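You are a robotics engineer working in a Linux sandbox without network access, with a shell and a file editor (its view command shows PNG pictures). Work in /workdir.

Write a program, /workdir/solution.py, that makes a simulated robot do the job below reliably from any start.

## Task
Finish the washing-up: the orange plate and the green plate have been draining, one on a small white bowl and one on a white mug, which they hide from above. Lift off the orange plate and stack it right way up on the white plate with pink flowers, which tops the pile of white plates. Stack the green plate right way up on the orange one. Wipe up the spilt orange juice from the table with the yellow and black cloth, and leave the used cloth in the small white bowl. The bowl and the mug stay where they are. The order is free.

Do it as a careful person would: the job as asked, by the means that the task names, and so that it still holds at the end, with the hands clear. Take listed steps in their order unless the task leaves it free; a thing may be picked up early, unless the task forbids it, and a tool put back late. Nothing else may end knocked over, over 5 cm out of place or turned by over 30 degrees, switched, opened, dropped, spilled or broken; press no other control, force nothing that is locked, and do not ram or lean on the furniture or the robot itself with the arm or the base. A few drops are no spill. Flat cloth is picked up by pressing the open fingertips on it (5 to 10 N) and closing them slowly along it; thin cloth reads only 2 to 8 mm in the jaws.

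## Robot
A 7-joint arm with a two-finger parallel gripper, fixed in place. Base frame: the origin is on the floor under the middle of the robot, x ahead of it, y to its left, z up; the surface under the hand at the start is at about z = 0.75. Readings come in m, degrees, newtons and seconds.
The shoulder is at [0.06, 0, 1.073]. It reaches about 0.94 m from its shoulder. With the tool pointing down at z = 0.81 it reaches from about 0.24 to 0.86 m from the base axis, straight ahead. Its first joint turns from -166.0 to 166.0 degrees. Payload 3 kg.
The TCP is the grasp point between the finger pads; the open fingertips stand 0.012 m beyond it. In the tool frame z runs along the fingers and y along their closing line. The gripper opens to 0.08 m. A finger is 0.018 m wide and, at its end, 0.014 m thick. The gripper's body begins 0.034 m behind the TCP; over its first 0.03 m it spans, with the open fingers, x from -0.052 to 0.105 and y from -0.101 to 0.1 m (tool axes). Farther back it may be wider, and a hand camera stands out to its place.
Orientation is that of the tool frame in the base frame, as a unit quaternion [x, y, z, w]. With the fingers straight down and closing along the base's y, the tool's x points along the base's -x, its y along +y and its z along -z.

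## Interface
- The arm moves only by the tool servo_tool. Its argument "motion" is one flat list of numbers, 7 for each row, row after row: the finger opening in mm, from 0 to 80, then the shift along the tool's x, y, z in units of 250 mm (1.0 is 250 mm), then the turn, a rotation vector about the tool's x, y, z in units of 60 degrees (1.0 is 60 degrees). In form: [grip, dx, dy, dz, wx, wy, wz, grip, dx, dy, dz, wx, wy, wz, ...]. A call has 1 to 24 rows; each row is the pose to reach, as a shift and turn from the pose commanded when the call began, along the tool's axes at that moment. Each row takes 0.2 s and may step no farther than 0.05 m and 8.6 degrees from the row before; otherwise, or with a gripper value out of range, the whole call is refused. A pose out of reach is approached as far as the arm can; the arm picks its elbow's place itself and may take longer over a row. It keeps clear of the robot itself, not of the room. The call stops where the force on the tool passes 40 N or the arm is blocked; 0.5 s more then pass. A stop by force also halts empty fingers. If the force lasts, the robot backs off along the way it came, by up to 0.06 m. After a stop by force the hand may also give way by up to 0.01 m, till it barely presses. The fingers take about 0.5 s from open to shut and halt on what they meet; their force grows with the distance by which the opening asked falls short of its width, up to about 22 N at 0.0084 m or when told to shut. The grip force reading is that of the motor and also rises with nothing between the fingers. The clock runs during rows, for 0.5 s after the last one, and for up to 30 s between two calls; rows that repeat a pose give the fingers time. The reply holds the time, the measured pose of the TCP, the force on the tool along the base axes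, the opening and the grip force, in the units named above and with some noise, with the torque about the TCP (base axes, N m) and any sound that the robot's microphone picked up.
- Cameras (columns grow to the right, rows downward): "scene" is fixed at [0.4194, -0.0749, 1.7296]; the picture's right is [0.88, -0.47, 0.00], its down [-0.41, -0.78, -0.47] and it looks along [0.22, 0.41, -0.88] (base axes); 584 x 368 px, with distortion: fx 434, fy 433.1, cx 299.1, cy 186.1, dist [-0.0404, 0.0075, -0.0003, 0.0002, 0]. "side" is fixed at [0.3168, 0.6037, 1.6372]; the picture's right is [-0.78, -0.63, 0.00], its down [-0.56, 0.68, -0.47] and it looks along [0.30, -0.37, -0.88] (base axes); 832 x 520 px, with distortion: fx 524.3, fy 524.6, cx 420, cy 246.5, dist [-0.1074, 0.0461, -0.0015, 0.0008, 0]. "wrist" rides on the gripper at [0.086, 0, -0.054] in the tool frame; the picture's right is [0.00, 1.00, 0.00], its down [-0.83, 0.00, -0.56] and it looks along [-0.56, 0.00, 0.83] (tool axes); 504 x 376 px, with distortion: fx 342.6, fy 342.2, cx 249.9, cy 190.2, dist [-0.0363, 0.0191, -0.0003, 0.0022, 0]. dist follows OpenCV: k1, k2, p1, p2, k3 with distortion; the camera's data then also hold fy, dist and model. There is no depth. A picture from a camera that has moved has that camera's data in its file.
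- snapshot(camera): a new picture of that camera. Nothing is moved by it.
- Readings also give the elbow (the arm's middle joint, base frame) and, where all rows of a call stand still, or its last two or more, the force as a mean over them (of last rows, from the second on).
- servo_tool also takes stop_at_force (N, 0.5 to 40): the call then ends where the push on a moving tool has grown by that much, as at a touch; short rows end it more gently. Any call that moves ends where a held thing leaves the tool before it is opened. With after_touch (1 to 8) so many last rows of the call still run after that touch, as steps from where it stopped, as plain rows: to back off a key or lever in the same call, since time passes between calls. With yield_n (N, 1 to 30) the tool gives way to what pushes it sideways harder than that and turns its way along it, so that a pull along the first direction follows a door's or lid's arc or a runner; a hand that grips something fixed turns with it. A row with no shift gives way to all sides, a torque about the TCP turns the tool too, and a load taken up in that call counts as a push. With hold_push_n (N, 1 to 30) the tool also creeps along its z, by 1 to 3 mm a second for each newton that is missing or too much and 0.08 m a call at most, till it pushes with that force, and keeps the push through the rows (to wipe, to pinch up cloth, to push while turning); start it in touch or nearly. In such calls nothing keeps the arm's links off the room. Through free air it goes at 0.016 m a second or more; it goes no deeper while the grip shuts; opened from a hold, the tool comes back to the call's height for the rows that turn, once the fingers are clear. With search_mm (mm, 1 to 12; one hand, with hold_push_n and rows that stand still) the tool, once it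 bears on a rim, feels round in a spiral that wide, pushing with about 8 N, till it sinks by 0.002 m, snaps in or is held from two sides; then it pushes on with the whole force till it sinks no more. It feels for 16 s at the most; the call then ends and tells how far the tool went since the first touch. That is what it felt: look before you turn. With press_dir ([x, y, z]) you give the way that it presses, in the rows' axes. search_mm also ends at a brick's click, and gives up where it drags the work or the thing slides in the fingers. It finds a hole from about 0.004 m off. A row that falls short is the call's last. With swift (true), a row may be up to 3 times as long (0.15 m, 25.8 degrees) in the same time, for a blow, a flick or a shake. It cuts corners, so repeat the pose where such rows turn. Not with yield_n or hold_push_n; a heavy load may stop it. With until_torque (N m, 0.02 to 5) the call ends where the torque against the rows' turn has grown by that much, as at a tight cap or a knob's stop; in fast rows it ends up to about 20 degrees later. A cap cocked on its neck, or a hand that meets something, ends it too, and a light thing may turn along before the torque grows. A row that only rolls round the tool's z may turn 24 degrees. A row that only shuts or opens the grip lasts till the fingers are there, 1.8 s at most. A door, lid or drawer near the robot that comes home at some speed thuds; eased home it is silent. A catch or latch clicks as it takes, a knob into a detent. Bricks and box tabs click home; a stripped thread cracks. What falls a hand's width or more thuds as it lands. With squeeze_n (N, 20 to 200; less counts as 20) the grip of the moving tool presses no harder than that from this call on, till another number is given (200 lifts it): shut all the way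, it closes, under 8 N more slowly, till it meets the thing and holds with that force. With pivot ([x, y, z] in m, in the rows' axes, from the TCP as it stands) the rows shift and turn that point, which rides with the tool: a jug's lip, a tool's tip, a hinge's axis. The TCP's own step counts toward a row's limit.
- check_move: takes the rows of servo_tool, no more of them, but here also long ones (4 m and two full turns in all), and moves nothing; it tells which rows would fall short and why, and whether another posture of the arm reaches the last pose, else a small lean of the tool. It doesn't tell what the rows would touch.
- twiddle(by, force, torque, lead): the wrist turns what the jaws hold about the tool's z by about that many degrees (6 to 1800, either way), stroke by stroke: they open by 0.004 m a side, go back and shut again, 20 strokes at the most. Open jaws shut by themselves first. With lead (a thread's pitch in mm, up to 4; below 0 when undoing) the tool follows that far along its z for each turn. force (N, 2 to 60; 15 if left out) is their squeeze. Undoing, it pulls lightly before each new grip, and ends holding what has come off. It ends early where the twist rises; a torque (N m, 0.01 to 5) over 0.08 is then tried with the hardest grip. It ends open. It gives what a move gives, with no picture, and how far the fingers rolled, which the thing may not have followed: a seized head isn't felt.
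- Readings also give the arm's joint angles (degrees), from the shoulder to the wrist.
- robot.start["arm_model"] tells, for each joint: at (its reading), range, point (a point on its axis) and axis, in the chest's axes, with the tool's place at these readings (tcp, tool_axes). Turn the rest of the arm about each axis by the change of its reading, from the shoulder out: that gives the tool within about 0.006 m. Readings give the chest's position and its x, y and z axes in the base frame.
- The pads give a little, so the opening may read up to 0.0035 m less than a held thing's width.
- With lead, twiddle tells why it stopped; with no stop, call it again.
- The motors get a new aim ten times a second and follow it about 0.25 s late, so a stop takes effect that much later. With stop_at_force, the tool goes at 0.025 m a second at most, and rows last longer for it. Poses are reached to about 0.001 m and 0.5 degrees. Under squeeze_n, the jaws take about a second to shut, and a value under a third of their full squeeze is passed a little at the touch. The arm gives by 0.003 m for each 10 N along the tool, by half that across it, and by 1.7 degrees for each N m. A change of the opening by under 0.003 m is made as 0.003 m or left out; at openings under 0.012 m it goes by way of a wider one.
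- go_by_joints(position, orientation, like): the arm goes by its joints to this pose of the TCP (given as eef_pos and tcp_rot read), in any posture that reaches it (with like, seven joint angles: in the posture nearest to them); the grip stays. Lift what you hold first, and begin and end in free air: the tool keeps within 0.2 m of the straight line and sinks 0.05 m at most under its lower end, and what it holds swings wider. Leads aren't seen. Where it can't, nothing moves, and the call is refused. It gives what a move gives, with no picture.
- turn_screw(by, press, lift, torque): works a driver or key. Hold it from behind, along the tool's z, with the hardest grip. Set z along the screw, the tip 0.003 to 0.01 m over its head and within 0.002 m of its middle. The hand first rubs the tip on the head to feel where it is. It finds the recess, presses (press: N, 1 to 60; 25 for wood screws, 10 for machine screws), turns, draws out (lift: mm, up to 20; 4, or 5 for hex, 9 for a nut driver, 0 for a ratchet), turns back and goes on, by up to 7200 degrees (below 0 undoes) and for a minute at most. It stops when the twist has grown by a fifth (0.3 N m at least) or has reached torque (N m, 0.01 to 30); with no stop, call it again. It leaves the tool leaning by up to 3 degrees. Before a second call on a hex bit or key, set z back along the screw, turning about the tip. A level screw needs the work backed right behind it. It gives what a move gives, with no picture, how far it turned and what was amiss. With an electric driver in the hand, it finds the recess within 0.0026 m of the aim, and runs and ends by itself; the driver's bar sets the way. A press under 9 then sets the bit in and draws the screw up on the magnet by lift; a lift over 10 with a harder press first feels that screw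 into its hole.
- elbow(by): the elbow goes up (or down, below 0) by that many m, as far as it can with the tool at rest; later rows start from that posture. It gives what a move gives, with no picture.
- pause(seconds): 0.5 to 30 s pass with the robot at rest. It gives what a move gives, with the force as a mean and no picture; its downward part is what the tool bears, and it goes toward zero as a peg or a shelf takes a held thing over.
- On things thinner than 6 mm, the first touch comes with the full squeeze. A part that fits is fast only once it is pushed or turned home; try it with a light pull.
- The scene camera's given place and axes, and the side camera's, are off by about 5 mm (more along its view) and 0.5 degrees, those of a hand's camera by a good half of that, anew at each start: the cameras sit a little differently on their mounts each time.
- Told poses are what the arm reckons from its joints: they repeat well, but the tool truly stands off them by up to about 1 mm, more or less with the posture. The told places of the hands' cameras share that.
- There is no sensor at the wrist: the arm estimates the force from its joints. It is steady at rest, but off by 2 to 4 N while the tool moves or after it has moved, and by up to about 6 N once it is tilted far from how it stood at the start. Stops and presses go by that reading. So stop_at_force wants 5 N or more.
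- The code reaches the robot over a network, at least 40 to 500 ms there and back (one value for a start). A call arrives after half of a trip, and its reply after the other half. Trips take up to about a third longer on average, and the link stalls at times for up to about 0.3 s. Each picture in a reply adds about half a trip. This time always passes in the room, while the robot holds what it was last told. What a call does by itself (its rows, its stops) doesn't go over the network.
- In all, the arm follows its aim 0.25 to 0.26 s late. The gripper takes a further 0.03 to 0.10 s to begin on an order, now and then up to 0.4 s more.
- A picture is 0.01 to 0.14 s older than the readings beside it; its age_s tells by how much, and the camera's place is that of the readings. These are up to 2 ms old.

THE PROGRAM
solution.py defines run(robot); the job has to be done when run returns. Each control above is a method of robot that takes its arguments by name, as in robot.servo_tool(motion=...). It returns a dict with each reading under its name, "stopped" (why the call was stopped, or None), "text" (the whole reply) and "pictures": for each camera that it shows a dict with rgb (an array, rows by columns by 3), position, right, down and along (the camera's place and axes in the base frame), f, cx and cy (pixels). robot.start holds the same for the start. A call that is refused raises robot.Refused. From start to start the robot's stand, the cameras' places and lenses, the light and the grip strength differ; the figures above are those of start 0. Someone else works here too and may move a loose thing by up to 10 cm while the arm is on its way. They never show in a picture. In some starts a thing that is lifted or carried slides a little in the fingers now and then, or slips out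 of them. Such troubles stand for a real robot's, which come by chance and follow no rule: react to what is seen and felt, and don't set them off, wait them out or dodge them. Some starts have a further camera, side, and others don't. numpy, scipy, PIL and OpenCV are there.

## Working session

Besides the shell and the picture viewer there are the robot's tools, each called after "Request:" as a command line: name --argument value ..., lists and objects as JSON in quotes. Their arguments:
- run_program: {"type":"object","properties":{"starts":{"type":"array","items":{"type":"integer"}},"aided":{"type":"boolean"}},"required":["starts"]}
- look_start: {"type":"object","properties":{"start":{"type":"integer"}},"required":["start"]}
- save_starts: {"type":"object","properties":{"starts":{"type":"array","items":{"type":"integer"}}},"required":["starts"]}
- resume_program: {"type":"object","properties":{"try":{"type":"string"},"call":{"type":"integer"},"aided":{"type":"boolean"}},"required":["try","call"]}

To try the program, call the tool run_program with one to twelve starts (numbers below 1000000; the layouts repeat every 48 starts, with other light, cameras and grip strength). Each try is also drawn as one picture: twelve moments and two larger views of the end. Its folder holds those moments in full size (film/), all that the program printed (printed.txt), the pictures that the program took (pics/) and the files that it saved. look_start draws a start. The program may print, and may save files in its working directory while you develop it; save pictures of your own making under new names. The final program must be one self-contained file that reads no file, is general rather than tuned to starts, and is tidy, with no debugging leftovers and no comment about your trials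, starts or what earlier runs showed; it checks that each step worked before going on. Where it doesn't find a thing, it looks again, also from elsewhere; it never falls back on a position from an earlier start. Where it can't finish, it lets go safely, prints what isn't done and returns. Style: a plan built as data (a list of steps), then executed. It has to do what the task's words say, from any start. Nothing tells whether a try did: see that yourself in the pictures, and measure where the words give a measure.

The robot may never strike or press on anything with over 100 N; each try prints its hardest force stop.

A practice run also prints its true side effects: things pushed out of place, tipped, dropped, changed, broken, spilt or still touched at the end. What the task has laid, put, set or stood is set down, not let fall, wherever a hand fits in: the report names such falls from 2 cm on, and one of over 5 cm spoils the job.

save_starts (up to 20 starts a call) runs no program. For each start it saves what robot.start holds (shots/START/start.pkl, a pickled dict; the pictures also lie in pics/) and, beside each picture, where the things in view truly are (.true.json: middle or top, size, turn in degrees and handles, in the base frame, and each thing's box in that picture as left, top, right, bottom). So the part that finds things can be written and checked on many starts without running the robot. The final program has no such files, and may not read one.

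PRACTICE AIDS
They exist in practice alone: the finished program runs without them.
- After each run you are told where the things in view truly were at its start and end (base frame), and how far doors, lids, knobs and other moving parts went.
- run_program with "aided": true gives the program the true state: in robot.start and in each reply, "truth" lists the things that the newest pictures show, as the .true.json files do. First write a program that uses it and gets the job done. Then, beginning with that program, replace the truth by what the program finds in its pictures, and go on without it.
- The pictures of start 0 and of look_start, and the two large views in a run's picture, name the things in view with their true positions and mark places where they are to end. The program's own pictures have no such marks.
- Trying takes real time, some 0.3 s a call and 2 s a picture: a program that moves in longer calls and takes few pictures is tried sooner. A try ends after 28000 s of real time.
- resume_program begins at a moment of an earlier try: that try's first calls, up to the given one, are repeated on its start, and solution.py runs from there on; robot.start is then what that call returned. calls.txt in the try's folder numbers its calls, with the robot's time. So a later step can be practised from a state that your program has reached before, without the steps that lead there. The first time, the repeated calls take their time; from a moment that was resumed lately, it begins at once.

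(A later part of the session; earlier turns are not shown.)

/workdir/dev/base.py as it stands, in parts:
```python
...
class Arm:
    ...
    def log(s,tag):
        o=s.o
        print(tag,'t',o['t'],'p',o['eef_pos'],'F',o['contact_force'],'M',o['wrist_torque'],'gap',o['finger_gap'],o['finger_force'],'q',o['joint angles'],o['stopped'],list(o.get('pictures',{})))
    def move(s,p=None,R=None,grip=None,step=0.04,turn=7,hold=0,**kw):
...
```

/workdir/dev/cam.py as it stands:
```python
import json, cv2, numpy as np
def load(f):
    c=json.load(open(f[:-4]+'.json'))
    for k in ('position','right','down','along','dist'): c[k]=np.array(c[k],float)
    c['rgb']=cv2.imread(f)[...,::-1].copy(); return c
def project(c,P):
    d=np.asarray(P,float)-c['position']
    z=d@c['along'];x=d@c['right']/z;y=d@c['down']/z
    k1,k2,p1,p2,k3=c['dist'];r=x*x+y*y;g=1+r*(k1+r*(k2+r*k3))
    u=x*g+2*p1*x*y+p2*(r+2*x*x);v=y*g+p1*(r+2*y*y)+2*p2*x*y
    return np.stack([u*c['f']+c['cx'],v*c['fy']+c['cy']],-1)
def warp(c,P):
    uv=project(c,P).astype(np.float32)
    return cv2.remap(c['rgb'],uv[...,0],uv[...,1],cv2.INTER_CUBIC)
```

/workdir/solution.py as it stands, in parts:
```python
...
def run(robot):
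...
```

```bash
cd /workdir; for s in 4 10 13 14; do echo == $s; grep -E "^(down|open|steep|out|away)" runs/007_start$s/log.txt | sed 's/array//; s/gap [0-9.]* //'; done; cat > dev/show.py <<'E'
import pickle,sys,cv2,numpy as np
d=pickle.load(open(sys.argv[1],'rb'))
ims=[]
for e in d:
    if 'wrist' in e['pics'] and e['tag']!='start':
        im=e['pics']['wrist']['rgb'][...,::-1].copy(); cv2.putText(im,e['tag'],(3,14),0,.5,(255,255,0)); ims.append(cv2.resize(im,None,fx=.75,fy=.75,interpolation=cv2.INTER_AREA))
while len(ims)%5: ims.append(ims[0]*0)
cv2.imwrite('dev/m.png',np.vstack([np.hstack(ims[i:i+5]) for i in range(0,len(ims),5)]))
E
python3 dev/show.py runs/007_start14/data.pkl
```

```text
== 4
down 32.8 F [0.5, 2.4, 1.2] ([0.887, 0.261, 0.822], 7, ([ 1., 17., 98.])) [0.886, 0.261, 0.802] 
open 37.3 F [0.2, 2.8, 0.4] ([0.886, 0.26, 0.822], 7, ([-1., -1., 98.])) [0.886, 0.261, 0.802] 
steep 41.7 F [0.2, -0.3, 0.9] ([0.885, 0.261, 0.821], 7, ([-1., 69., 54.])) [0.886, 0.262, 0.802] 
out 44.0 F [0.2, -0.2, 1.8] ([0.881, 0.265, 0.815], 5, ([-0., 80., 65.])) [0.886, 0.262, 0.802] 
away 45.8 F [-0.2, 0.2, 0.6] ([0.881, 0.265, 0.815], 5, ([  0.,  43., 199.])) [0.886, 0.262, 0.802] 
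== 10
down 29.3 F [-2.2, 0.3, 2.3] ([0.886, 0.211, 0.821], 7, ([ 0., 16., 97.])) [0.886, 0.211, 0.802] 
open 33.1 F [0.3, 1.0, 1.3] ([0.886, 0.211, 0.821], 7, ([-0., -3., 97.])) [0.886, 0.212, 0.802] 
steep 37.3 F [1.5, 0.7, 0.9] ([0.886, 0.211, 0.821], 7, ([-0., 69., 55.])) [0.886, 0.212, 0.802] 
out 39.4 F [2.2, -0.7, 0.5] ([0.881, 0.214, 0.815], 5, ([-0., 81., 65.])) [0.886, 0.212, 0.802] 
away 41.2 F [0.1, 0.5, 0.8] ([0.881, 0.214, 0.815], 5, ([ -0.,  42., 200.])) [0.886, 0.212, 0.802] 
== 13
down 34.0 F [3.6, -1.3, 0.7] ([0.887, 0.163, 0.822], 7, ([-0., 17., 98.])) [0.886, 0.162, 0.802] 
open 38.7 F [2.1, -0.8, -1.3] ([0.887, 0.162, 0.821], 7, ([-2., -2., 99.])) [0.886, 0.162, 0.802] 
steep 43.2 F [1.3, 2.7, 1.6] ([0.887, 0.162, 0.821], 7, ([-1., 71., 56.])) [0.886, 0.162, 0.802] 
out 45.5 F [-0.3, 0.4, 0.3] ([0.884, 0.164, 0.814], 3, ([-1., 84., 68.])) [0.886, 0.162, 0.802] 
away 47.3 F [-0.4, 2.2, 0.8] ([0.884, 0.164, 0.814], 3, ([ -2.,  46., 203.])) [0.886, 0.162, 0.802] 
down 80.0 F [1.8, -1.6, -2.9] ([0.886, 0.161, 0.828], 8, ([ 0., 34., 80.])) [0.886, 0.162, 0.802] 
open 84.2 F [-1.6, -0.9, -1.9] ([0.889, 0.16, 0.827], 7, ([ 1., 16., 83.])) [0.885, 0.162, 0.802] 
steep 88.3 F [-0.4, 1.0, -0.8] ([0.893, 0.157, 0.824], 3, ([ 1., 64., 56.])) [0.885, 0.162, 0.802] 
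out 90.6 F [1.6, 1.1, 1.4] ([0.891, 0.158, 0.821], 1, ([ 1., 80., 65.])) [0.885, 0.163, 0.802] 
away 92.4 F [-0.4, -1.0, -0.2] ([0.891, 0.158, 0.821], 1, ([  0.,  41., 200.])) [0.885, 0.163, 0.802] 
== 14
down 32.3 F [1.5, 1.0, -1.1] ([0.886, 0.213, 0.821], 7, ([-0., 15., 96.])) [0.886, 0.212, 0.802] 
open 36.3 F [1.0, 1.0, -0.1] ([0.886, 0.212, 0.821], 7, ([-1., -2., 96.])) [0.885, 0.212, 0.802] 
steep 40.5 F [-0.7, 0.4, -1.9] ([0.886, 0.212, 0.82], 7, ([-1., 69., 55.])) [0.886, 0.212, 0.802] 
out 42.6 F [0.0, -1.8, -1.1] ([0.883, 0.213, 0.814], 3, ([-2., 83., 67.])) [0.886, 0.212, 0.802] 
away 44.6 F [1.0, 2.1, -2.1] ([0.883, 0.213, 0.814], 3, ([ -2.,  44., 201.])) [0.886, 0.212, 0.802] 
down 75.8 F [2.5, 0.8, -1.6] ([0.886, 0.212, 0.828], 8, ([-0., 32., 79.])) [0.886, 0.212, 0.802] 
open 79.3 F [0.1, 1.0, -1.4] ([0.891, 0.209, 0.828], 7, ([ 0., 16., 83.])) [0.885, 0.213, 0.802] 
steep 83.1 F [-1.1, 1.3, -2.0] ([0.895, 0.206, 0.824], 2, ([ 1., 65., 58.])) [0.885, 0.213, 0.802] 
out 85.3 F [-0.7, 0.7, -0.9] ([0.894, 0.207, 0.821], 2, ([ 1., 81., 67.])) [0.885, 0.213, 0.802] 
away 87.1 F [0.1, 1.0, -2.5] ([0.894, 0.207, 0.821], 2, ([  2.,  43., 200.])) [0.885, 0.213, 0.802] 
```

View /workdir/dev/m.png

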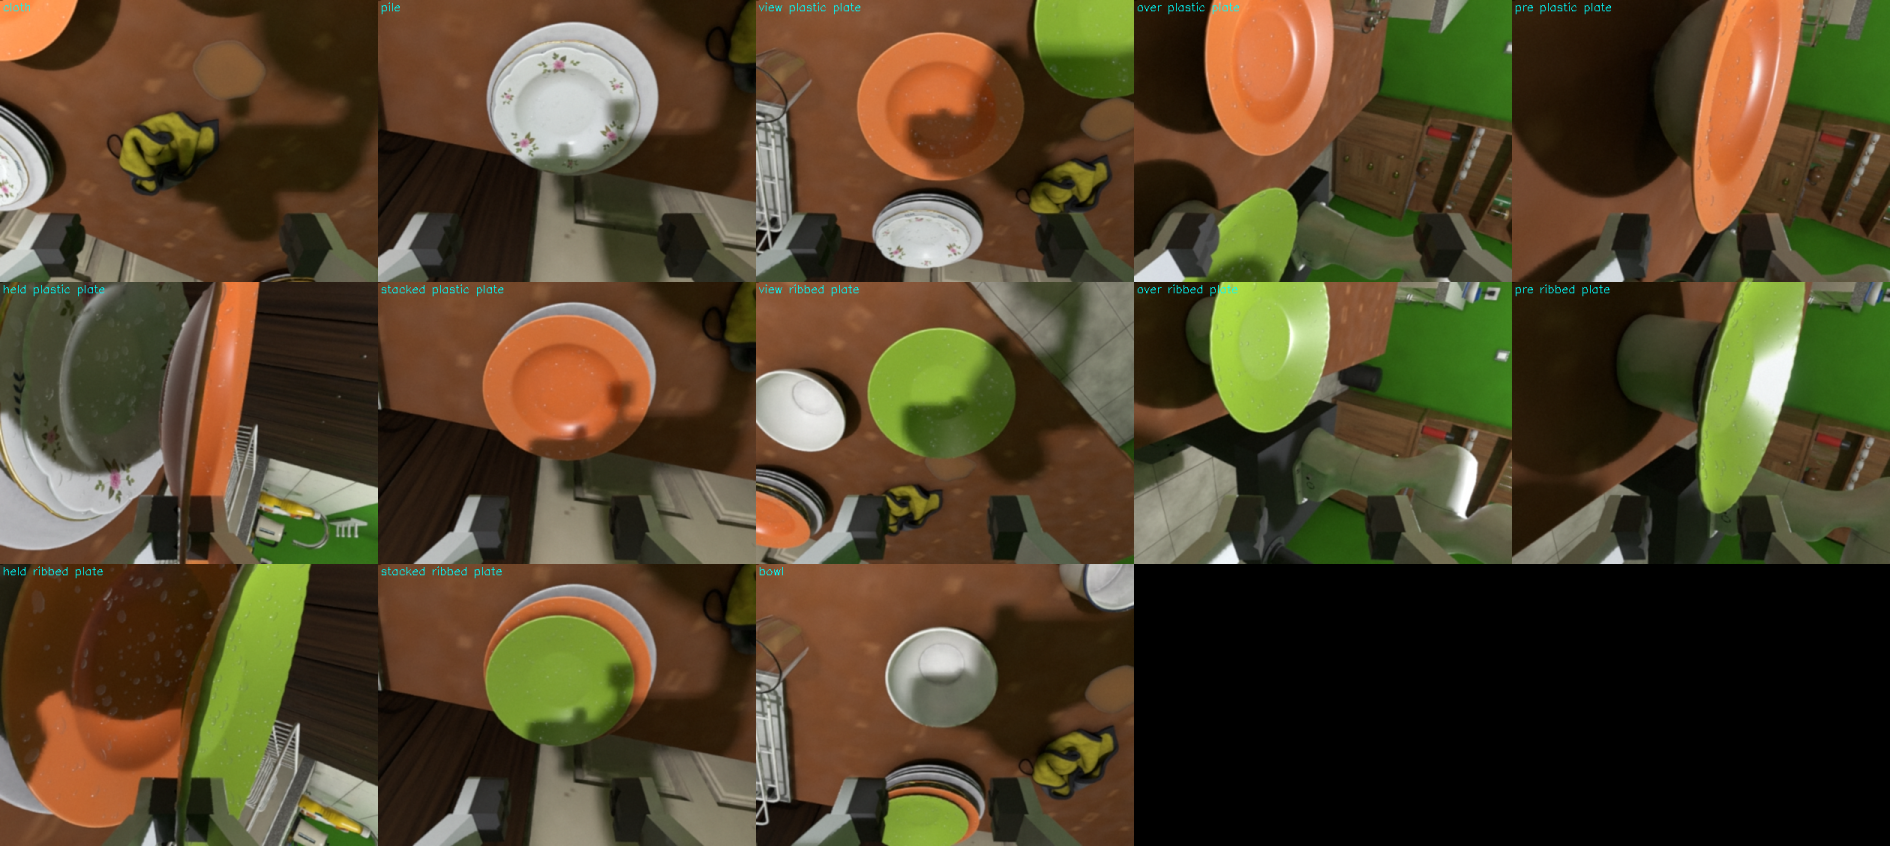

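```bash
cd /workdir
cat > dev/z.py <<'E'
import sys,glob; sys.path.insert(0,'dev')
from cam import *
rows=[];r1=[];r2=[];r3=[];r4=[]
def top(c,x,y,z,h,res):
    g=np.arange(-h,h,res); P=np.stack(np.broadcast_arrays(x-g[:,None],y-g[None,:],z),-1); return warp(c,P)
for s in (4,10,9,7,15,16):
    t=json.load(open(f'shots/{s}/pics/000_scene.true.json')); y0=t['things'][0]['centre'][1]
    w=sorted(glob.glob(f'runs/007_start{s}/pics/*wrist.png')); sc=sorted(glob.glob(f'runs/007_start{s}/pics/*scene.png'))
    r1.append(top(load(w[2]),0.886,y0+.051,0.819,0.135,0.0009)); r2.append(top(load(sc[0]),0.886,y0+.051,0.819,0.135,0.0009))
    r3.append(top(load(w[1]),0.62,y0+.3,0.75,0.135,0.0009)); r4.append(top(load(sc[0]),0.62,y0+.3,0.75,0.135,0.0009))
cv2.imwrite('dev/m.png',np.vstack([np.hstack(r) for r in (r1,r2,r3,r4)])[...,::-1])
E
python3 dev/z.py
```

```text
(no output)
```

View /workdir/dev/m.png

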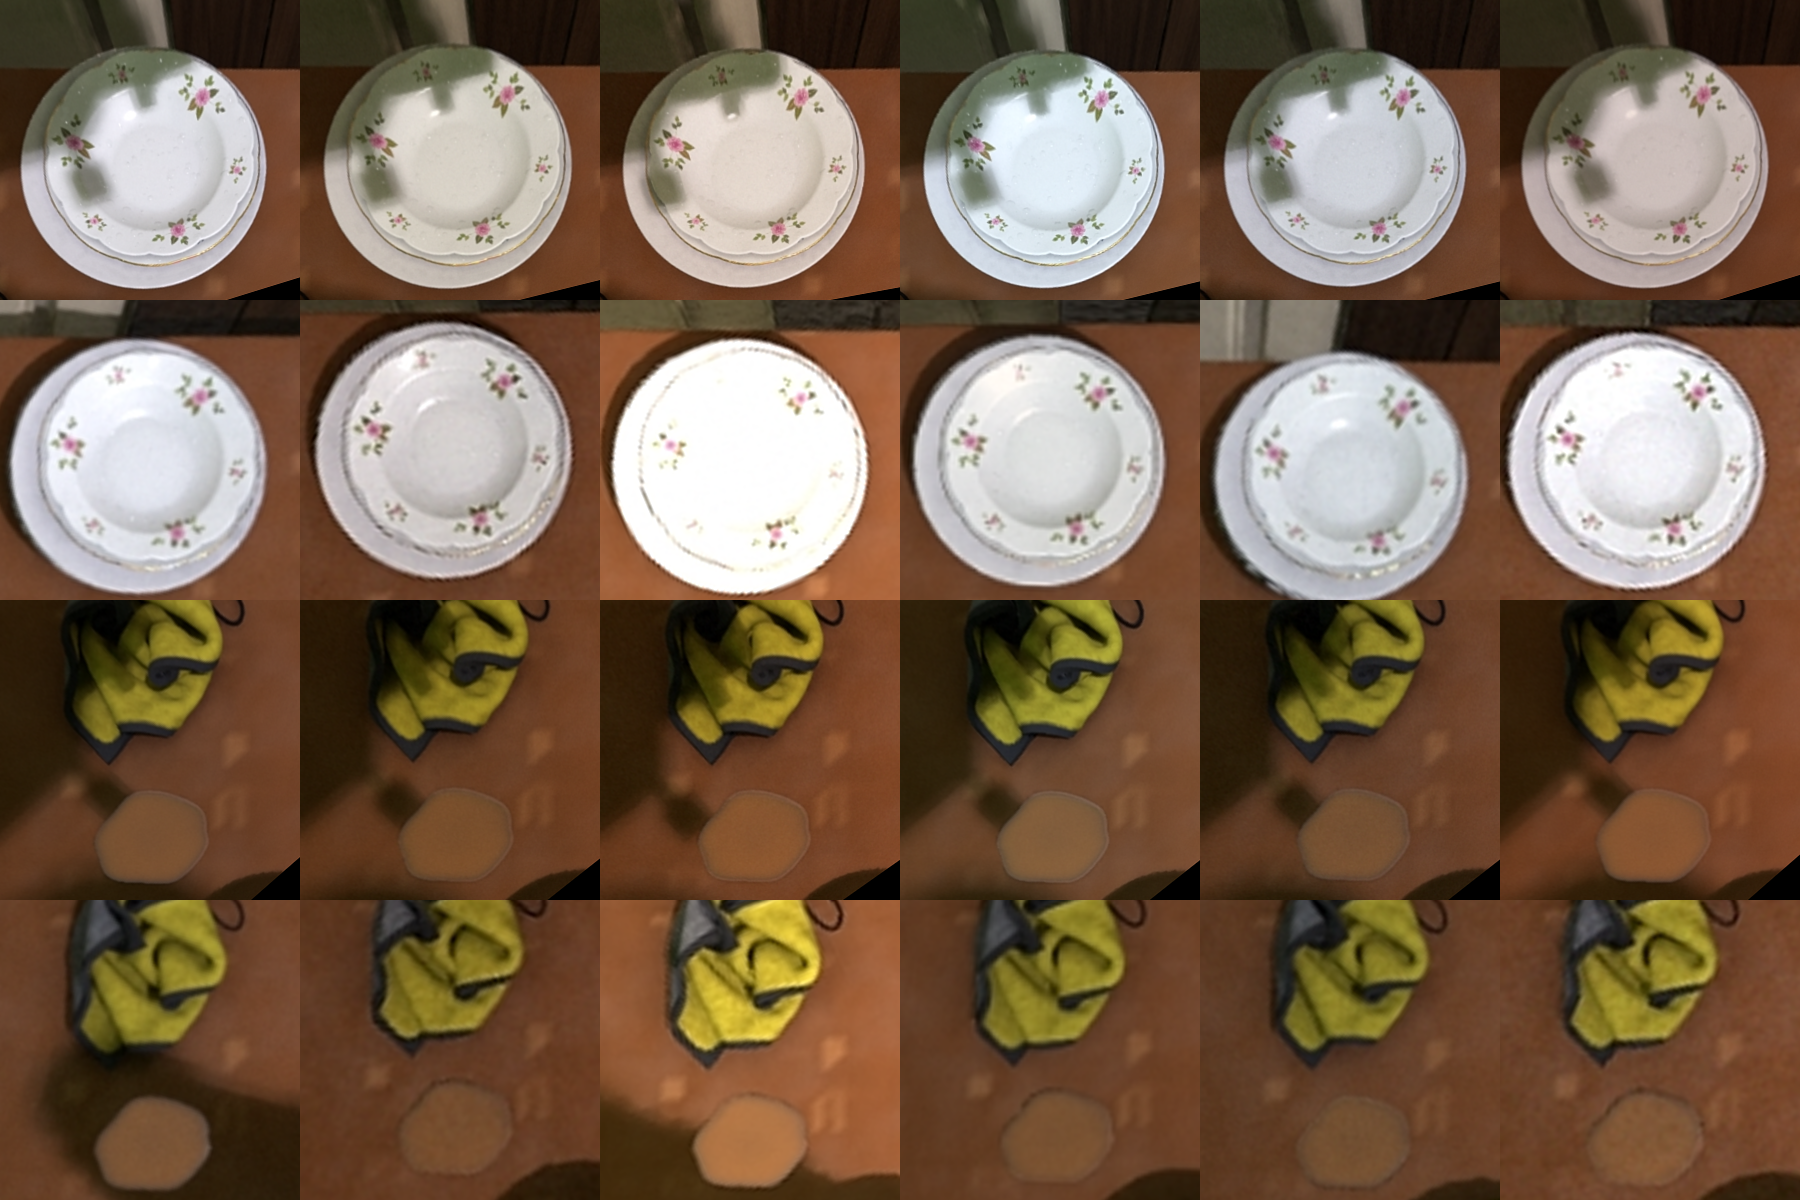

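```bash
cd /workdir; mkdir -p src; cat > src/a_head.py <<'E'
"""Finish the washing-up: stack two draining plates, wipe up the juice, put the cloth in the bowl.

Eyes finds things in the pictures, Arm moves the robot, Kitchen joins the two into skills, and
run() works through a plan of steps, each of which is checked by looking.  Units: m, degrees, N.
"""
from dataclasses import dataclass, field
from itertools import combinations
from typing import Callable

import cv2
import numpy as np
from scipy import ndimage
from scipy.optimize import least_squares
from scipy.spatial.transform import Rotation

TABLE = 0.75
UP = np.array([0.0, 0.0, 1.0])


class Trouble(Exception):
    """A step can't go on as it is; the text says why."""


def unit(vector):
    return vector / np.linalg.norm(vector)


def heading(azimuth):
    return np.array([np.cos(np.radians(azimuth)), np.sin(np.radians(azimuth)), 0.0])


def azimuth_of(vector):
    return np.degrees(np.arctan2(vector[1], vector[0]))


def wrap(angle):
    return (angle + 180) % 360 - 180


def apart(a, b):
    """Horizontal distance between two points."""
    return float(np.hypot(a[0] - b[0], a[1] - b[1]))


def turn(rotvec):
    return cv2.Rodrigues(np.asarray(rotvec, float))[0]


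E
cat > src/b_eyes.py <<'E'
# ---------------------------------------------------------------------------------- the things

def channels(rgb):
    return np.moveaxis(np.asarray(rgb, np.float32) + 6, -1, 0)


def orange_tone(rgb):
    r, g, b = channels(rgb)
    return np.log(np.maximum(r - 0.4 * g - 0.5 * b, 0) + 15)


def green_tone(rgb):
    r, g, b = channels(rgb)
    return 2 * np.log(g / np.maximum(r, 1.3 * b)) + 0.3 * np.log(g)


def white_tone(rgb):
    return np.log(channels(rgb).min(axis=0) + 10)


def is_orange(rgb):
    r, g, b = channels(rgb)
    return (r > 1.22 * g) & (g > b) & (r > 60)


def is_green(rgb):
    r, g, b = channels(rgb)
    return (g > 1.05 * r) & (g > 1.35 * b) & (g > 35)


def is_white(rgb):
    c = channels(rgb)
    return (c.min(axis=0) > 0.62 * c.max(axis=0)) & (c.max(axis=0) > 50)


@dataclass(frozen=True)
class Kind:
    """A sort of round thing: its shape and how its rim stands out in a picture."""
    name: str
    radius: float
    height: float
    tone: Callable = white_tone         # high on the thing, low around it
    colour: Callable = is_white
    slope: float = 0.0                  # of a plate's rim
    seat: float = 0.0                   # rim above the rim that bears it, when stacked
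    flowers: float = 0.0                # radius of the ring of flowers that marks it
    raised: float = 0.1                 # how far above the table its foot may stand


ORANGE = Kind("orange plate", 0.1105, 0.0335, orange_tone, is_orange, slope=16.5, seat=0.011)
GREEN = Kind("green plate", 0.098, 0.033, green_tone, is_green, slope=29.0, seat=0.006)
FLOWERED = Kind("flowered plate", 0.095, 0.035, slope=20.0, flowers=0.070)
BOWL = Kind("white bowl", 0.0745, 0.0665, raised=0.0)
LIP = 0.0012                            # half the thickness of a rim
FLOWER_DEPTH = 0.008                    # the flowers lie this far below their plate's rim


@dataclass(eq=False)
class Disc:
    """The rim of a round thing; pose holds its middle and the x and y of its normal."""
    kind: Kind
    pose: np.ndarray
    spread: np.ndarray = field(default_factory=lambda: np.array([0.03, 0.03, 0.03, 0.1, 0.1]))

    def __post_init__(self):
        self.pose = np.array(self.pose, float)
        self.guess = self.pose.copy()

    @property
    def centre(self):
        return self.pose[:3].copy()

    @property
    def normal(self):
        return unit(np.array([*self.pose[3:], 1.0]))

    @property
    def tilt(self):
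        return np.degrees(np.arccos(self.normal[2]))

    def inward(self, azimuth):
        """The direction in the rim's plane that points along this azimuth."""
        flat = heading(azimuth)
        return unit(flat - UP * (flat[:2] @ self.pose[3:]))

    def ring(self, angles, radius, sunk=0.0):
        n, a = self.normal, self.inward(0)
        b = np.array([n[1] * a[2] - n[2] * a[1], n[2] * a[0] - n[0] * a[2], n[0] * a[1] - n[1] * a[0]])
        return self.pose[:3] - sunk * n + radius * (np.outer(np.cos(angles), a) + np.outer(np.sin(angles), b))


@dataclass
class Patch:
    """A flat blob on or near the table."""
    centre: np.ndarray
    radius: float
    area: float


# -------------------------------------------------------------------------------------- seeing

class Grid:
    """A map seen from above: rows run along x, columns along y."""

    def __init__(self, middle=(0.65, 0.0), half=(0.5, 0.85), cell=0.003):
        self.cell = cell
        self.x, self.y = np.meshgrid(*(np.arange(m - h, m + h, cell) for m, h in zip(middle, half)),
                                     indexing="ij")

    @classmethod
    def around(cls, point, half, cell=0.002):
        return cls(point[:2], (half, half), cell)

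    def points(self, z):
        return np.stack([self.x, self.y, np.full_like(self.x, z)], -1)

    def place(self, row, column, z):
        return np.array([self.x[0, 0] + row * self.cell, self.y[0, 0] + column * self.cell, z])

    def distance(self, point):
        return np.hypot(self.x - point[0], self.y - point[1])

    def brush(self, width):
        size = 2 * int(width / self.cell / 2) + 1
        return cv2.getStructuringElement(cv2.MORPH_ELLIPSE, (size, size))

    def blur(self, image, sigma):
        return cv2.GaussianBlur(np.asarray(image, np.float32), (0, 0), sigma / self.cell)

    def opened(self, mask, width):
        return cv2.morphologyEx(mask.astype(np.uint8), cv2.MORPH_OPEN, self.brush(width)) > 0

    def closed(self, mask, width):
        return cv2.morphologyEx(mask.astype(np.uint8), cv2.MORPH_CLOSE, self.brush(width)) > 0

    def grown(self, mask, width):
        return cv2.dilate(mask.astype(np.uint8), self.brush(2 * width)) > 0

    def blobs(self, mask, least_area):
        """The mask's connected parts, largest first."""
        count, labels, stats, _ = cv2.connectedComponentsWithStats(mask.astype(np.uint8))
        area = stats[:, cv2.CC_STAT_AREA] * self.cell ** 2
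        return [labels == k for k in sorted(range(1, count), key=lambda k: -area[k]) if area[k] >= least_area]

    def patch(self, blob, z):
        centre = np.array([self.x[blob].mean(), self.y[blob].mean(), z])
        return Patch(centre, self.distance(centre)[blob].max(), blob.sum() * self.cell ** 2)


class View:
    """One picture.  mount is its camera's error (shift, turn), which Eyes estimates in place."""

    def __init__(self, camera, picture, mount):
        self.camera, self.mount = camera, mount
        self.rgb = np.asarray(picture["rgb"], np.float32)
        self.position = np.asarray(picture["position"], float)
        self.axes = np.column_stack([picture[k] for k in ("right", "down", "along")])
        self.focal = np.array([picture["f"], picture.get("fy", picture["f"])])
        self.middle = np.array([picture["cx"], picture["cy"]])
        self.dist = picture.get("dist", np.zeros(5))

    def project(self, points):
        """Pixels of base-frame points; far outside the picture for those out of its view."""
        local = ((points - self.position) @ self.axes - self.mount[:3]) @ turn(self.mount[3:])
        depth = np.maximum(local[..., 2], 1e-3)
        x, y = np.clip(local[..., 0] / depth, -1.5, 1.5), np.clip(local[..., 1] / depth, -1.5, 1.5)
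        k1, k2, p1, p2, k3 = self.dist
        r = np.minimum(x * x + y * y, 1.5)
        gain = 1 + r * (k1 + r * (k2 + r * k3))
        bent = np.stack([x * gain + 2 * p1 * x * y + p2 * (r + 2 * x * x),
                         y * gain + 2 * p2 * x * y + p1 * (r + 2 * y * y)], -1)
        return np.where(local[..., 2:] > 0.02, bent * self.focal + self.middle, -1e4)

    def scale(self, points):
        """Pixels per metre at these points."""
        return self.focal[0] / np.maximum((points - self.position) @ self.axes[:, 2], 0.02)

    def shows(self, pixels):
        height, width = self.rgb.shape[:2]
        u, v = pixels[..., 0], pixels[..., 1]
        inside = (u > 1) & (u < width - 2) & (v > 1) & (v < height - 2)
        if self.camera == "wrist":      # the fingers fill the bottom of the hand camera's picture
            inside &= v < self.middle[1] + 0.24 * self.focal[1]
        return inside

    def sample(self, pixels):
        pixels = pixels.astype(np.float32)
        return cv2.remap(self.rgb, pixels[..., 0], pixels[..., 1], cv2.INTER_LINEAR,
                         borderMode=cv2.BORDER_REPLICATE)

    def flatten(self, grid, z):
        """The picture as a map of the plane at height z, and which cells of it are in view."""
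        pixels = self.project(grid.points(z))
        return self.sample(pixels), self.shows(pixels)

    def hidden_by(self, discs, grid, z):
        """Cells of the plane at height z that lie behind one of the discs."""
        hidden = np.zeros(grid.x.shape, bool)
        for disc in discs:
            share = (self.position[2] - z) / max(self.position[2] - disc.centre[2], 0.01)
            behind = self.position + (disc.centre - self.position) * share
            hidden |= grid.distance(behind) < disc.kind.radius * share + 0.012
            hidden |= grid.distance(disc.centre) < disc.kind.radius * 0.7
        return hidden


@dataclass
class Sighting:
    """Points in one picture that lie on a disc's rim, or on its ring of flowers."""
    view: View
    disc: Disc
    angles: np.ndarray
    pixels: np.ndarray
    outward: np.ndarray
    support: float                      # share of the ring that was found

    @staticmethod
    def outline(view, disc, angles):
        """Where the ring should show at these angles, and its outward normals in the picture."""
        kind = disc.kind
        shape = (kind.flowers, FLOWER_DEPTH) if kind.flowers else (kind.radius - LIP, 0.0)
        points = disc.ring(angles, *shape)
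        pixels = view.project(points)
        along = view.project(disc.ring(angles + 0.01, *shape)) - pixels
        outward = np.column_stack([-along[:, 1], along[:, 0]]) / (np.hypot(*along.T)[:, None] + 1e-9)
        return pixels + outward * (0 if kind.flowers else LIP) * view.scale(points)[:, None], outward

    def misses(self):
        """Weighted distances from the ring; many points of one rim share their errors."""
        pixels, _ = self.outline(self.view, self.disc, self.angles)
        miss = ((pixels - self.pixels) * self.outward).sum(axis=1)
        noise = 0.3 + 0.0005 * self.view.scale(self.disc.pose[:3])
        miss = np.sign(miss) * np.sqrt(2 * np.log1p(0.5 * (miss / noise) ** 2))
        return miss * min(1.0, np.sqrt(14 / len(miss)))


def settle(sightings, mounts=None):
    """Fit the sighted discs, and the given cameras' mounts, to the pictures.  Returns the misfit."""
    blocks = [(disc.pose, disc.guess, disc.spread) for disc in {s.disc: None for s in sightings}]
    for camera, mount in (mounts or {}).items():
        spread = np.array([0.005, 0.005, 0.008, 0.009, 0.009, 0.009]) * (0.6 if camera == "wrist" else 1)
        blocks.append((mount, 0.0, spread))
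    cuts = np.cumsum([len(value) for value, _, _ in blocks])[:-1]

    def residuals(x):
        for (value, guess, spread), part in zip(blocks, np.split(x, cuts)):
            value[:] = guess + spread * part
        return np.concatenate([x] + [s.misses() for s in sightings])

    start = np.concatenate([(value - guess) / spread for value, guess, spread in blocks])
    fit = least_squares(residuals, start, method="lm", ftol=1e-4, xtol=1e-4)
    return float((residuals(fit.x) ** 2).sum())


def trace_rim(view, disc, reaches=(0.010, 0.005, 0.003)):
    """Pull the disc onto the rim that the picture shows near it; None if there is no such rim."""
    angles = np.linspace(0, 2 * np.pi, 96, endpoint=False)
    for reach in reaches:
        pixels, outward = Sighting.outline(view, disc, angles)
        span = max(2.5, reach * min(view.scale(disc.centre), 2000))
        steps = np.arange(-span - 3, span + 3.01, 0.5)
        lines = pixels[:, None] + steps[None, :, None] * outward[:, None]
        rgb = ndimage.gaussian_filter1d(view.sample(lines), 1.6, axis=1)
        change = np.linalg.norm(np.gradient(rgb, axis=1), axis=2) / (rgb.mean(axis=2) + 60)
        falls = np.gradient(disc.kind.tone(rgb), axis=1) < 0
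        own = np.roll(disc.kind.colour(rgb), 4, axis=1)
        score = (change * falls * own * np.exp(-0.5 * (steps / span) ** 2))[:, 6:-6]
        best, rows = score.argmax(axis=1) + 6, np.arange(len(angles))
        found = (score.max(axis=1) > 0.025) & view.shows(pixels)
        if found.sum() < 20:
            return None
        near = best[:, None] + np.arange(-3, 4)
        weight = np.linalg.norm(np.gradient(rgb, axis=1), axis=2)[rows[:, None], near] ** 2 + 1e-9
        edges = pixels + outward * ((weight * steps[near]).sum(axis=1) / weight.sum(axis=1))[:, None]
        sighting = Sighting(view, disc, angles[found], edges[found], outward[found], 0.0)
        settle([sighting])
    miss = ((Sighting.outline(view, disc, angles)[0] - edges) * outward).sum(axis=1)
    found &= abs(miss) < 0.6 + 0.0008 * view.scale(disc.centre)
    if found.sum() < 20:
        return None
    return Sighting(view, disc, angles[found], edges[found], outward[found], found.mean())


def spot_rim(view, kind, grid):
    """Search the grid for a rim of this kind at each height where it could be."""
    span = np.arange(-round(kind.radius / grid.cell) - 4, round(kind.radius / grid.cell) + 5) * grid.cell
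    dx, dy = np.meshgrid(span, span, indexing="ij")
    out = np.hypot(dx, dy) + 1e-9
    ring = np.exp(-0.5 * ((out - kind.radius) / 0.003) ** 2)
    ring /= ring.sum()
    inner = (out < 0.9 * kind.radius) / (out < 0.9 * kind.radius).sum()
    guesses = []
    for z in TABLE + kind.height + np.arange(0, kind.raised + 0.001, 0.02):
        rgb, shown = view.flatten(grid, z)
        gx, gy = np.gradient(grid.blur(kind.tone(rgb), 0.003), grid.cell)
        length = (np.hypot(gx, gy) + 15) / np.maximum(shown, 1e-6)
        score = -cv2.filter2D(gx / length, -1, ring * dx / out, borderType=cv2.BORDER_CONSTANT)
        score -= cv2.filter2D(gy / length, -1, ring * dy / out, borderType=cv2.BORDER_CONSTANT)
        score *= np.minimum(cv2.filter2D(kind.colour(rgb) * shown * 1.0, -1, inner) / 0.6, 1)
        guesses.append((score.max(), grid.place(*np.unravel_index(score.argmax(), score.shape), z)))
    score, centre = max(guesses, key=lambda guess: guess[0])
    if score < 0.17:
        return None
    sighting = trace_rim(view, Disc(kind, [*centre, 0, 0]))
    return sighting if sighting and sighting.support > 0.45 else None


def spot_flowers(view, kind, grid):
    """Search the grid for three pink flowers evenly spaced on a white plate."""
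    z = TABLE + kind.height + kind.raised / 3
    rgb, shown = view.flatten(grid, z)
    r, g, b = channels(rgb)
    pink = np.minimum(r, 1.25 * b) - g
    pink = grid.blur(pink / (g + 60), 0.004) - grid.blur(pink / (g + 60), 0.012)
    on_white = grid.blur(is_white(rgb), 0.015) > 0.55
    peaks = np.argwhere((pink == ndimage.maximum_filter(pink, 9)) & (pink > 0.012) & on_white & shown)
    peaks = sorted(map(tuple, peaks), key=lambda peak: -pink[peak])[:25]
    best, strongest = None, 0.0
    for trio in combinations(peaks, 3):
        sides = np.hypot(*(np.array(trio) - np.roll(trio, 1, axis=0)).T) * grid.cell
        strength = min(pink[peak] for peak in trio)
        fits = abs(sides.mean() / kind.flowers / np.sqrt(3) - 1) < 0.17 and np.ptp(sides) < 0.018
        if fits and strength > strongest:
            best, strongest = trio, strength
    if best is None:
        return None
    places = []
    for peak in best:
        weight = np.maximum(pink - 0.4 * pink[peak], 0) * (grid.distance(grid.place(*peak, z)) < 0.012)
        places.append(grid.place(*ndimage.center_of_mass(weight), z))
    places = np.array(places)
    disc = Disc(kind, [*(places.mean(axis=0) + UP * FLOWER_DEPTH), 0, 0], np.array([0.03] * 3 + [0.015] * 2))
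    angles = np.radians([azimuth_of(place - disc.centre) for place in places])
    sighting = Sighting(view, disc, angles, view.project(places), Sighting.outline(view, disc, angles)[1], 1.0)
    settle([sighting])
    return sighting


def table_shades(view, grid, z, discs):
    """A map's brightness, yellowness and lack of blue against the lit table top, and its usable cells."""
    rgb, shown = view.flatten(grid, z)
    shown &= ~view.hidden_by(discs, grid, z)
    r, g, b = np.log(channels(grid.blur(rgb, 0.002)))
    shades = np.stack([g, g - r, g - b])
    wood = shown & (r - g > 0.3) & (g - b > 0.1) & (g - b < 0.9)
    if wood.sum() < 200:
        return shades, np.zeros_like(shown)
    lit = wood & (r > np.percentile(r[wood], 70) - 0.25)
    return shades - np.median(shades[:, lit], axis=1)[:, None, None], shown


def juice_map(view, grid, discs):
    """Cells that look like juice, and cells that look like table, wet or not."""
    (bright, yellow, no_blue), shown = table_shades(view, grid, TABLE, discs)
    juice = (bright > 0.08) & (bright < 0.75) & (yellow > 0.06) & (yellow < 0.27) & (abs(no_blue - 0.15) < 0.3)
    table = (bright < 0.75) & (yellow > -0.12) & (yellow < np.where(bright < -0.3, 0.36, 0.27))
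    return juice & shown, table & shown


def spot_spill(view, grid, discs):
    juice, table = juice_map(view, grid, discs)
    for blob in grid.blobs(grid.opened(grid.closed(juice, 0.006), 0.03), 0.0012):
        margin = grid.grown(blob, 0.025) & ~grid.grown(blob, 0.008)
        if (table & ~juice)[margin].mean() > 0.6:
            return grid.patch(blob, TABLE)
    return None


def yellow_map(view, grid, z, discs):
    (bright, yellow, no_blue), shown = table_shades(view, grid, z, discs)
    return shown & (yellow > np.where(bright < -0.3, 0.42, 0.3)) & (yellow < 0.75) & (no_blue > 0.45)


def spot_cloth(view, grid, discs, z=TABLE + 0.025):
    yellow = grid.opened(yellow_map(view, grid, z, discs), 0.008)
    dark = channels(view.flatten(grid, z)[0]).max(axis=0) < 90
    for blob in grid.blobs(grid.closed(yellow, 0.03), 0.0015):
        hem = grid.grown(blob, 0.012) & ~yellow
        if blob.sum() * grid.cell ** 2 < 0.06 and dark[hem].mean() > 0.25:
            return grid.patch(ndimage.binary_fill_holes(blob), z)
    return None


class Eyes:
    """Takes pictures and keeps all sightings, so that the cameras correct each other's mounts."""

    def __init__(self, robot):
        self.robot = robot
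        self.mounts = {camera: np.zeros(6) for camera in robot.start["pictures"]}
        self.sightings = []
        self.misfit = 0.0
        self.discs = {}

    def look(self, wrist=True):
        cameras = [camera for camera in self.mounts if wrist or camera != "wrist"]
        return [View(c, self.robot.snapshot(camera=c)["pictures"][c], self.mounts[c]) for c in cameras]

    def find(self, kind, views):
        """The disc of this kind as the views show it now, or None."""
        spot = spot_flowers if kind.flowers else spot_rim
        known = self.discs.get(kind)
        grids = ([Grid.around(known.centre, 0.25, 0.003)] if known else []) + [Grid()]
        for grid in grids:
            seen = [s for s in (spot(view, kind, grid) for view in views) if s]
            if seen:
                return self.record(seen)
        return None

    def record(self, seen):
        """Take in simultaneous sightings of one thing, as a new disc if it has moved."""
        lead = max(seen, key=lambda s: s.support + (s.view.camera == "wrist"))
        seen = [s for s in seen if apart(s.disc.centre, lead.disc.centre) < 0.05]
        fresh, known = lead.disc, self.discs.get(lead.disc.kind)
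        choices = [known, fresh] if known and apart(known.centre, fresh.centre) < 0.04 else [fresh]
        values = list(self.mounts.values()) + [s.disc.pose for s in self.sightings] + [c.pose for c in choices]
        before = [value.copy() for value in values]
        for disc in choices:
            for sighting in seen:
                sighting.disc = disc
            misfit = settle(self.sightings + seen, self.mounts)
            if misfit - self.misfit < 15 + 14 * len(seen):
                self.sightings, self.misfit = self.sightings + seen, misfit
                break
            for value, old in zip(values, before):
                value[:] = old
        self.discs[disc.kind] = disc
        return disc

    def follow(self, guess, views):
        """Refine a disc whose place is nearly known, without keeping the sightings."""
        seen = [trace_rim(view, Disc(guess.kind, guess.pose, guess.spread), (0.016, 0.008, 0.004, 0.003))
                for view in views]
        seen = [s for s in seen if s and s.support > 0.3]
        if not seen:
            return None
        disc = Disc(guess.kind, guess.pose, guess.spread)
        disc.pose[:] = max(seen, key=lambda s: s.support).disc.pose
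        for sighting in seen:
            sighting.disc = disc
        settle(seen)
        return disc


E
cat > dev/t1.py <<'E'
import sys,pickle,json,time,os
exec(open('src/a_head.py').read()+open('src/b_eyes.py').read())
np.set_printoptions(precision=0,suppress=True,linewidth=200)
def tru(T,name):
    t=[x for x in T if x['name']==name][0]; c=np.array(t['centre'])
    return c+[0,0,t['size'][2]/2-0.0012] if 'size' in t else c
for s in range(36):
    d=pickle.load(open(f'shots/{s}/start.pkl','rb')); T=json.load(open(f'shots/{s}/pics/000_scene.true.json'))['things']
    y0=tru(T,'plastic plate')[1]
    line=''
    for cam in ('scene','side'):
        v=View(cam,d['pictures'][cam],np.zeros(6)); g=Grid(); discs=[]
        line+=' |'
        for k,n in ((ORANGE,'plastic plate'),(GREEN,'ribbed plate'),(FLOWERED,'flowered plate'),(BOWL,None)):
            r=(spot_flowers if k.flowers else spot_rim)(v,k,g)
            if r and n: discs.append(r.disc)
            if n: line+=' %-8s'%('--' if not r else '%d/%.1f'%(1000*apart(r.disc.centre,tru(T,n)),r.support))
            elif r: line+=' BOWL%.2f'%r.support
        p=spot_spill(v,g,discs); line+=' S %-10s'%('--' if not p else '%d/%d'%(1000*apart(p.centre,[0.547,y0+0.285]),p.area*1e4))
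        p=spot_cloth(v,g,discs); line+=' C %-10s'%('--' if not p else '%d/%d'%(1000*apart(p.centre,[0.7,y0+0.29]),p.area*1e4))
    print(s,line)
E
time python3 dev/t1.py
```

```text
0  | 10/1.0   10/0.9   13/1.0   S 12/66      C 6/116      | 3/1.0    3/1.0    23/1.0   BOWL0.49 S 17/63      C 11/104    
1  | 10/0.9   10/0.9   17/1.0   S 29/58      C 17/104     | 4/1.0    5/0.8    18/1.0   BOWL0.49 S 18/66      C 7/135     
2  | 3/0.9    3/1.0    3/1.0    S --         C 12/98      | 5/1.0    5/1.0    15/1.0   S 18/61      C 1/130     
3  | 9/1.0    9/1.0    25/1.0   BOWL0.46 S 22/66      C 15/112     | 1/1.0    2/1.0    28/1.0   S 23/14      C 9/89      
4  | 4/1.0    4/0.8    12/1.0   S 17/50      C 15/103     | 4/1.0    4/0.9    22/1.0   S --         C 8/102     
5  | 11/0.9   9/1.0    9/1.0    S --         C 17/103     | 0/1.0    5/1.0    31/1.0   BOWL0.47 S 17/50      C 8/89      
6  | 6/0.9    7/0.9    14/1.0   S 10/54      C 6/106      | 4/0.9    2/0.9    22/1.0   S --         C 10/90     
7  | 1/1.0    3/1.0    4/1.0    S 9/56       C 10/95      | 7/1.0    8/0.9    21/1.0   S 28/71      C 9/133     
8  | 3/0.9    3/1.0    8/1.0    S 15/51      C 8/99       | 3/1.0    4/1.0    26/1.0   S 20/45      C 13/95     
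9  | --       5/0.6    10/1.0   S 319/155    C 13/97      | 6/0.9    5/1.0    29/1.0   S --         C 11/83     
10  | 6/1.0    7/1.0    5/1.0    S 9/49       C 1/96       | 4/1.0    5/0.9    28/1.0   BOWL0.49 S --         C 8/92      
11  | 12/1.0   11/0.7   3/1.0    S 553/13     C 6/101      | 3/1.0    3/1.0    20/1.0   BOWL0.52 S 12/60      C 9/131     
12  | 10/0.8   9/1.0    10/1.0   S 30/60      C 19/102     | 5/1.0    2/0.8    --       BOWL0.48 S 16/60      C 14/116    
13  | 2/0.8    2/1.0    9/1.0    S 12/50      C 9/96       | 3/0.9    2/1.0    27/1.0   S 23/54      C 17/100    
14  | 8/1.0    8/1.0    6/1.0    S 17/56      C 7/106      | 4/0.8    3/0.9    37/1.0   BOWL0.50 S 18/54      C 14/79     
15  | 7/0.9    5/1.0    16/1.0   S 16/43      C 15/99      | 4/1.0    5/1.0    16/1.0   S 18/67      C 5/126     
16  | 4/1.0    4/1.0    6/1.0    S 19/53      C 11/96      | 5/0.9    4/1.0    15/1.0   S 15/54      C 2/106     
17  | 10/1.0   11/1.0   5/1.0    S 16/22      C 10/99      | 4/1.0    4/0.9    25/1.0   S 17/66      C 7/135     
18  | 4/1.0    5/1.0    11/1.0   S 11/61      C 6/107      | 7/1.0    7/1.0    15/1.0   S 9/61       C 7/94      
19  | 6/0.9    4/1.0    3/1.0    S 17/39      C 6/109      | 5/1.0    4/1.0    32/1.0   S 3/57       C 15/123    
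20  | 2/1.0    1/1.0    6/1.0    S 15/41      C 9/96       | 3/1.0    3/1.0    19/1.0   S 18/60      C 8/115     
21  | 4/1.0    2/1.0    11/1.0   S 17/48      C 12/99      | 10/1.0   10/1.0   26/1.0   S 32/65      C 15/119    
22  | 17/0.9   17/1.0   5/1.0    BOWL0.55 S 4/59       C 11/94      | 0/1.0    1/0.9    22/1.0   S 15/70      C 4/130     
23  | 6/0.9    5/0.8    10/1.0   S 11/51      C 12/94      | 8/1.0    12/0.8   15/1.0   S 17/61      C 6/125     
24  | 12/1.0   11/1.0   10/1.0   S 17/56      C 7/99       | 9/0.9    7/1.0    839/1.0  BOWL0.47 S 17/61      C 16/82     
25  | 8/0.9    9/1.0    15/1.0   S --         C 17/100     | 6/0.9    4/1.0    17/1.0   S 21/42      C 7/105     
26  | 3/0.9    1/1.0    6/1.0    S --         C 7/102      | 4/1.0    7/1.0    13/1.0   S 15/66      C 5/123     
27  | 1/0.9    5/1.0    3/1.0    BOWL0.56 S 18/55      C 13/97      | 3/1.0    3/1.0    25/1.0   BOWL0.49 S 13/61      C 13/111    
28  | 13/0.9   14/0.8   12/1.0   S --         C 21/98      | 2/0.9    1/1.0    32/1.0   S 20/49      C 16/92     
29  | 11/0.6   12/1.0   10/1.0   S 10/62      C 15/99      | 22/0.6   8/1.0    28/1.0   S 12/62      C 2/85      
30  | 11/1.0   11/0.9   18/1.0   S 28/56      C 16/111     | 0/1.0    1/1.0    15/1.0   S 16/58      C 3/114     
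31  | 0/1.0    1/1.0    10/1.0   S 18/68      C 4/114      | 4/0.9    4/1.0    17/1.0   S 13/52      C 6/98      
32  | 7/1.0    8/1.0    15/1.0   S 12/65      C 8/113      | 8/1.0    6/1.0    23/1.0   S 13/25      C 5/89      
33  | 12/0.9   10/0.8   7/1.0    S --         C 15/91      | 7/1.0    8/0.8    19/1.0   S 19/63      C 10/125    
34  | 5/1.0    6/1.0    13/1.0   S 21/61      C 8/116      | 3/0.9    2/1.0    33/1.0   S 16/59      C 7/86      
35  | 7/0.8    9/1.0    6/1.0    S 13/62      C 2/102      | 5/1.0    4/1.0    25/1.0   S 17/64      C 17/100    
real	0m52.845s
user	0m48.398s
sys	0m5.798s
```

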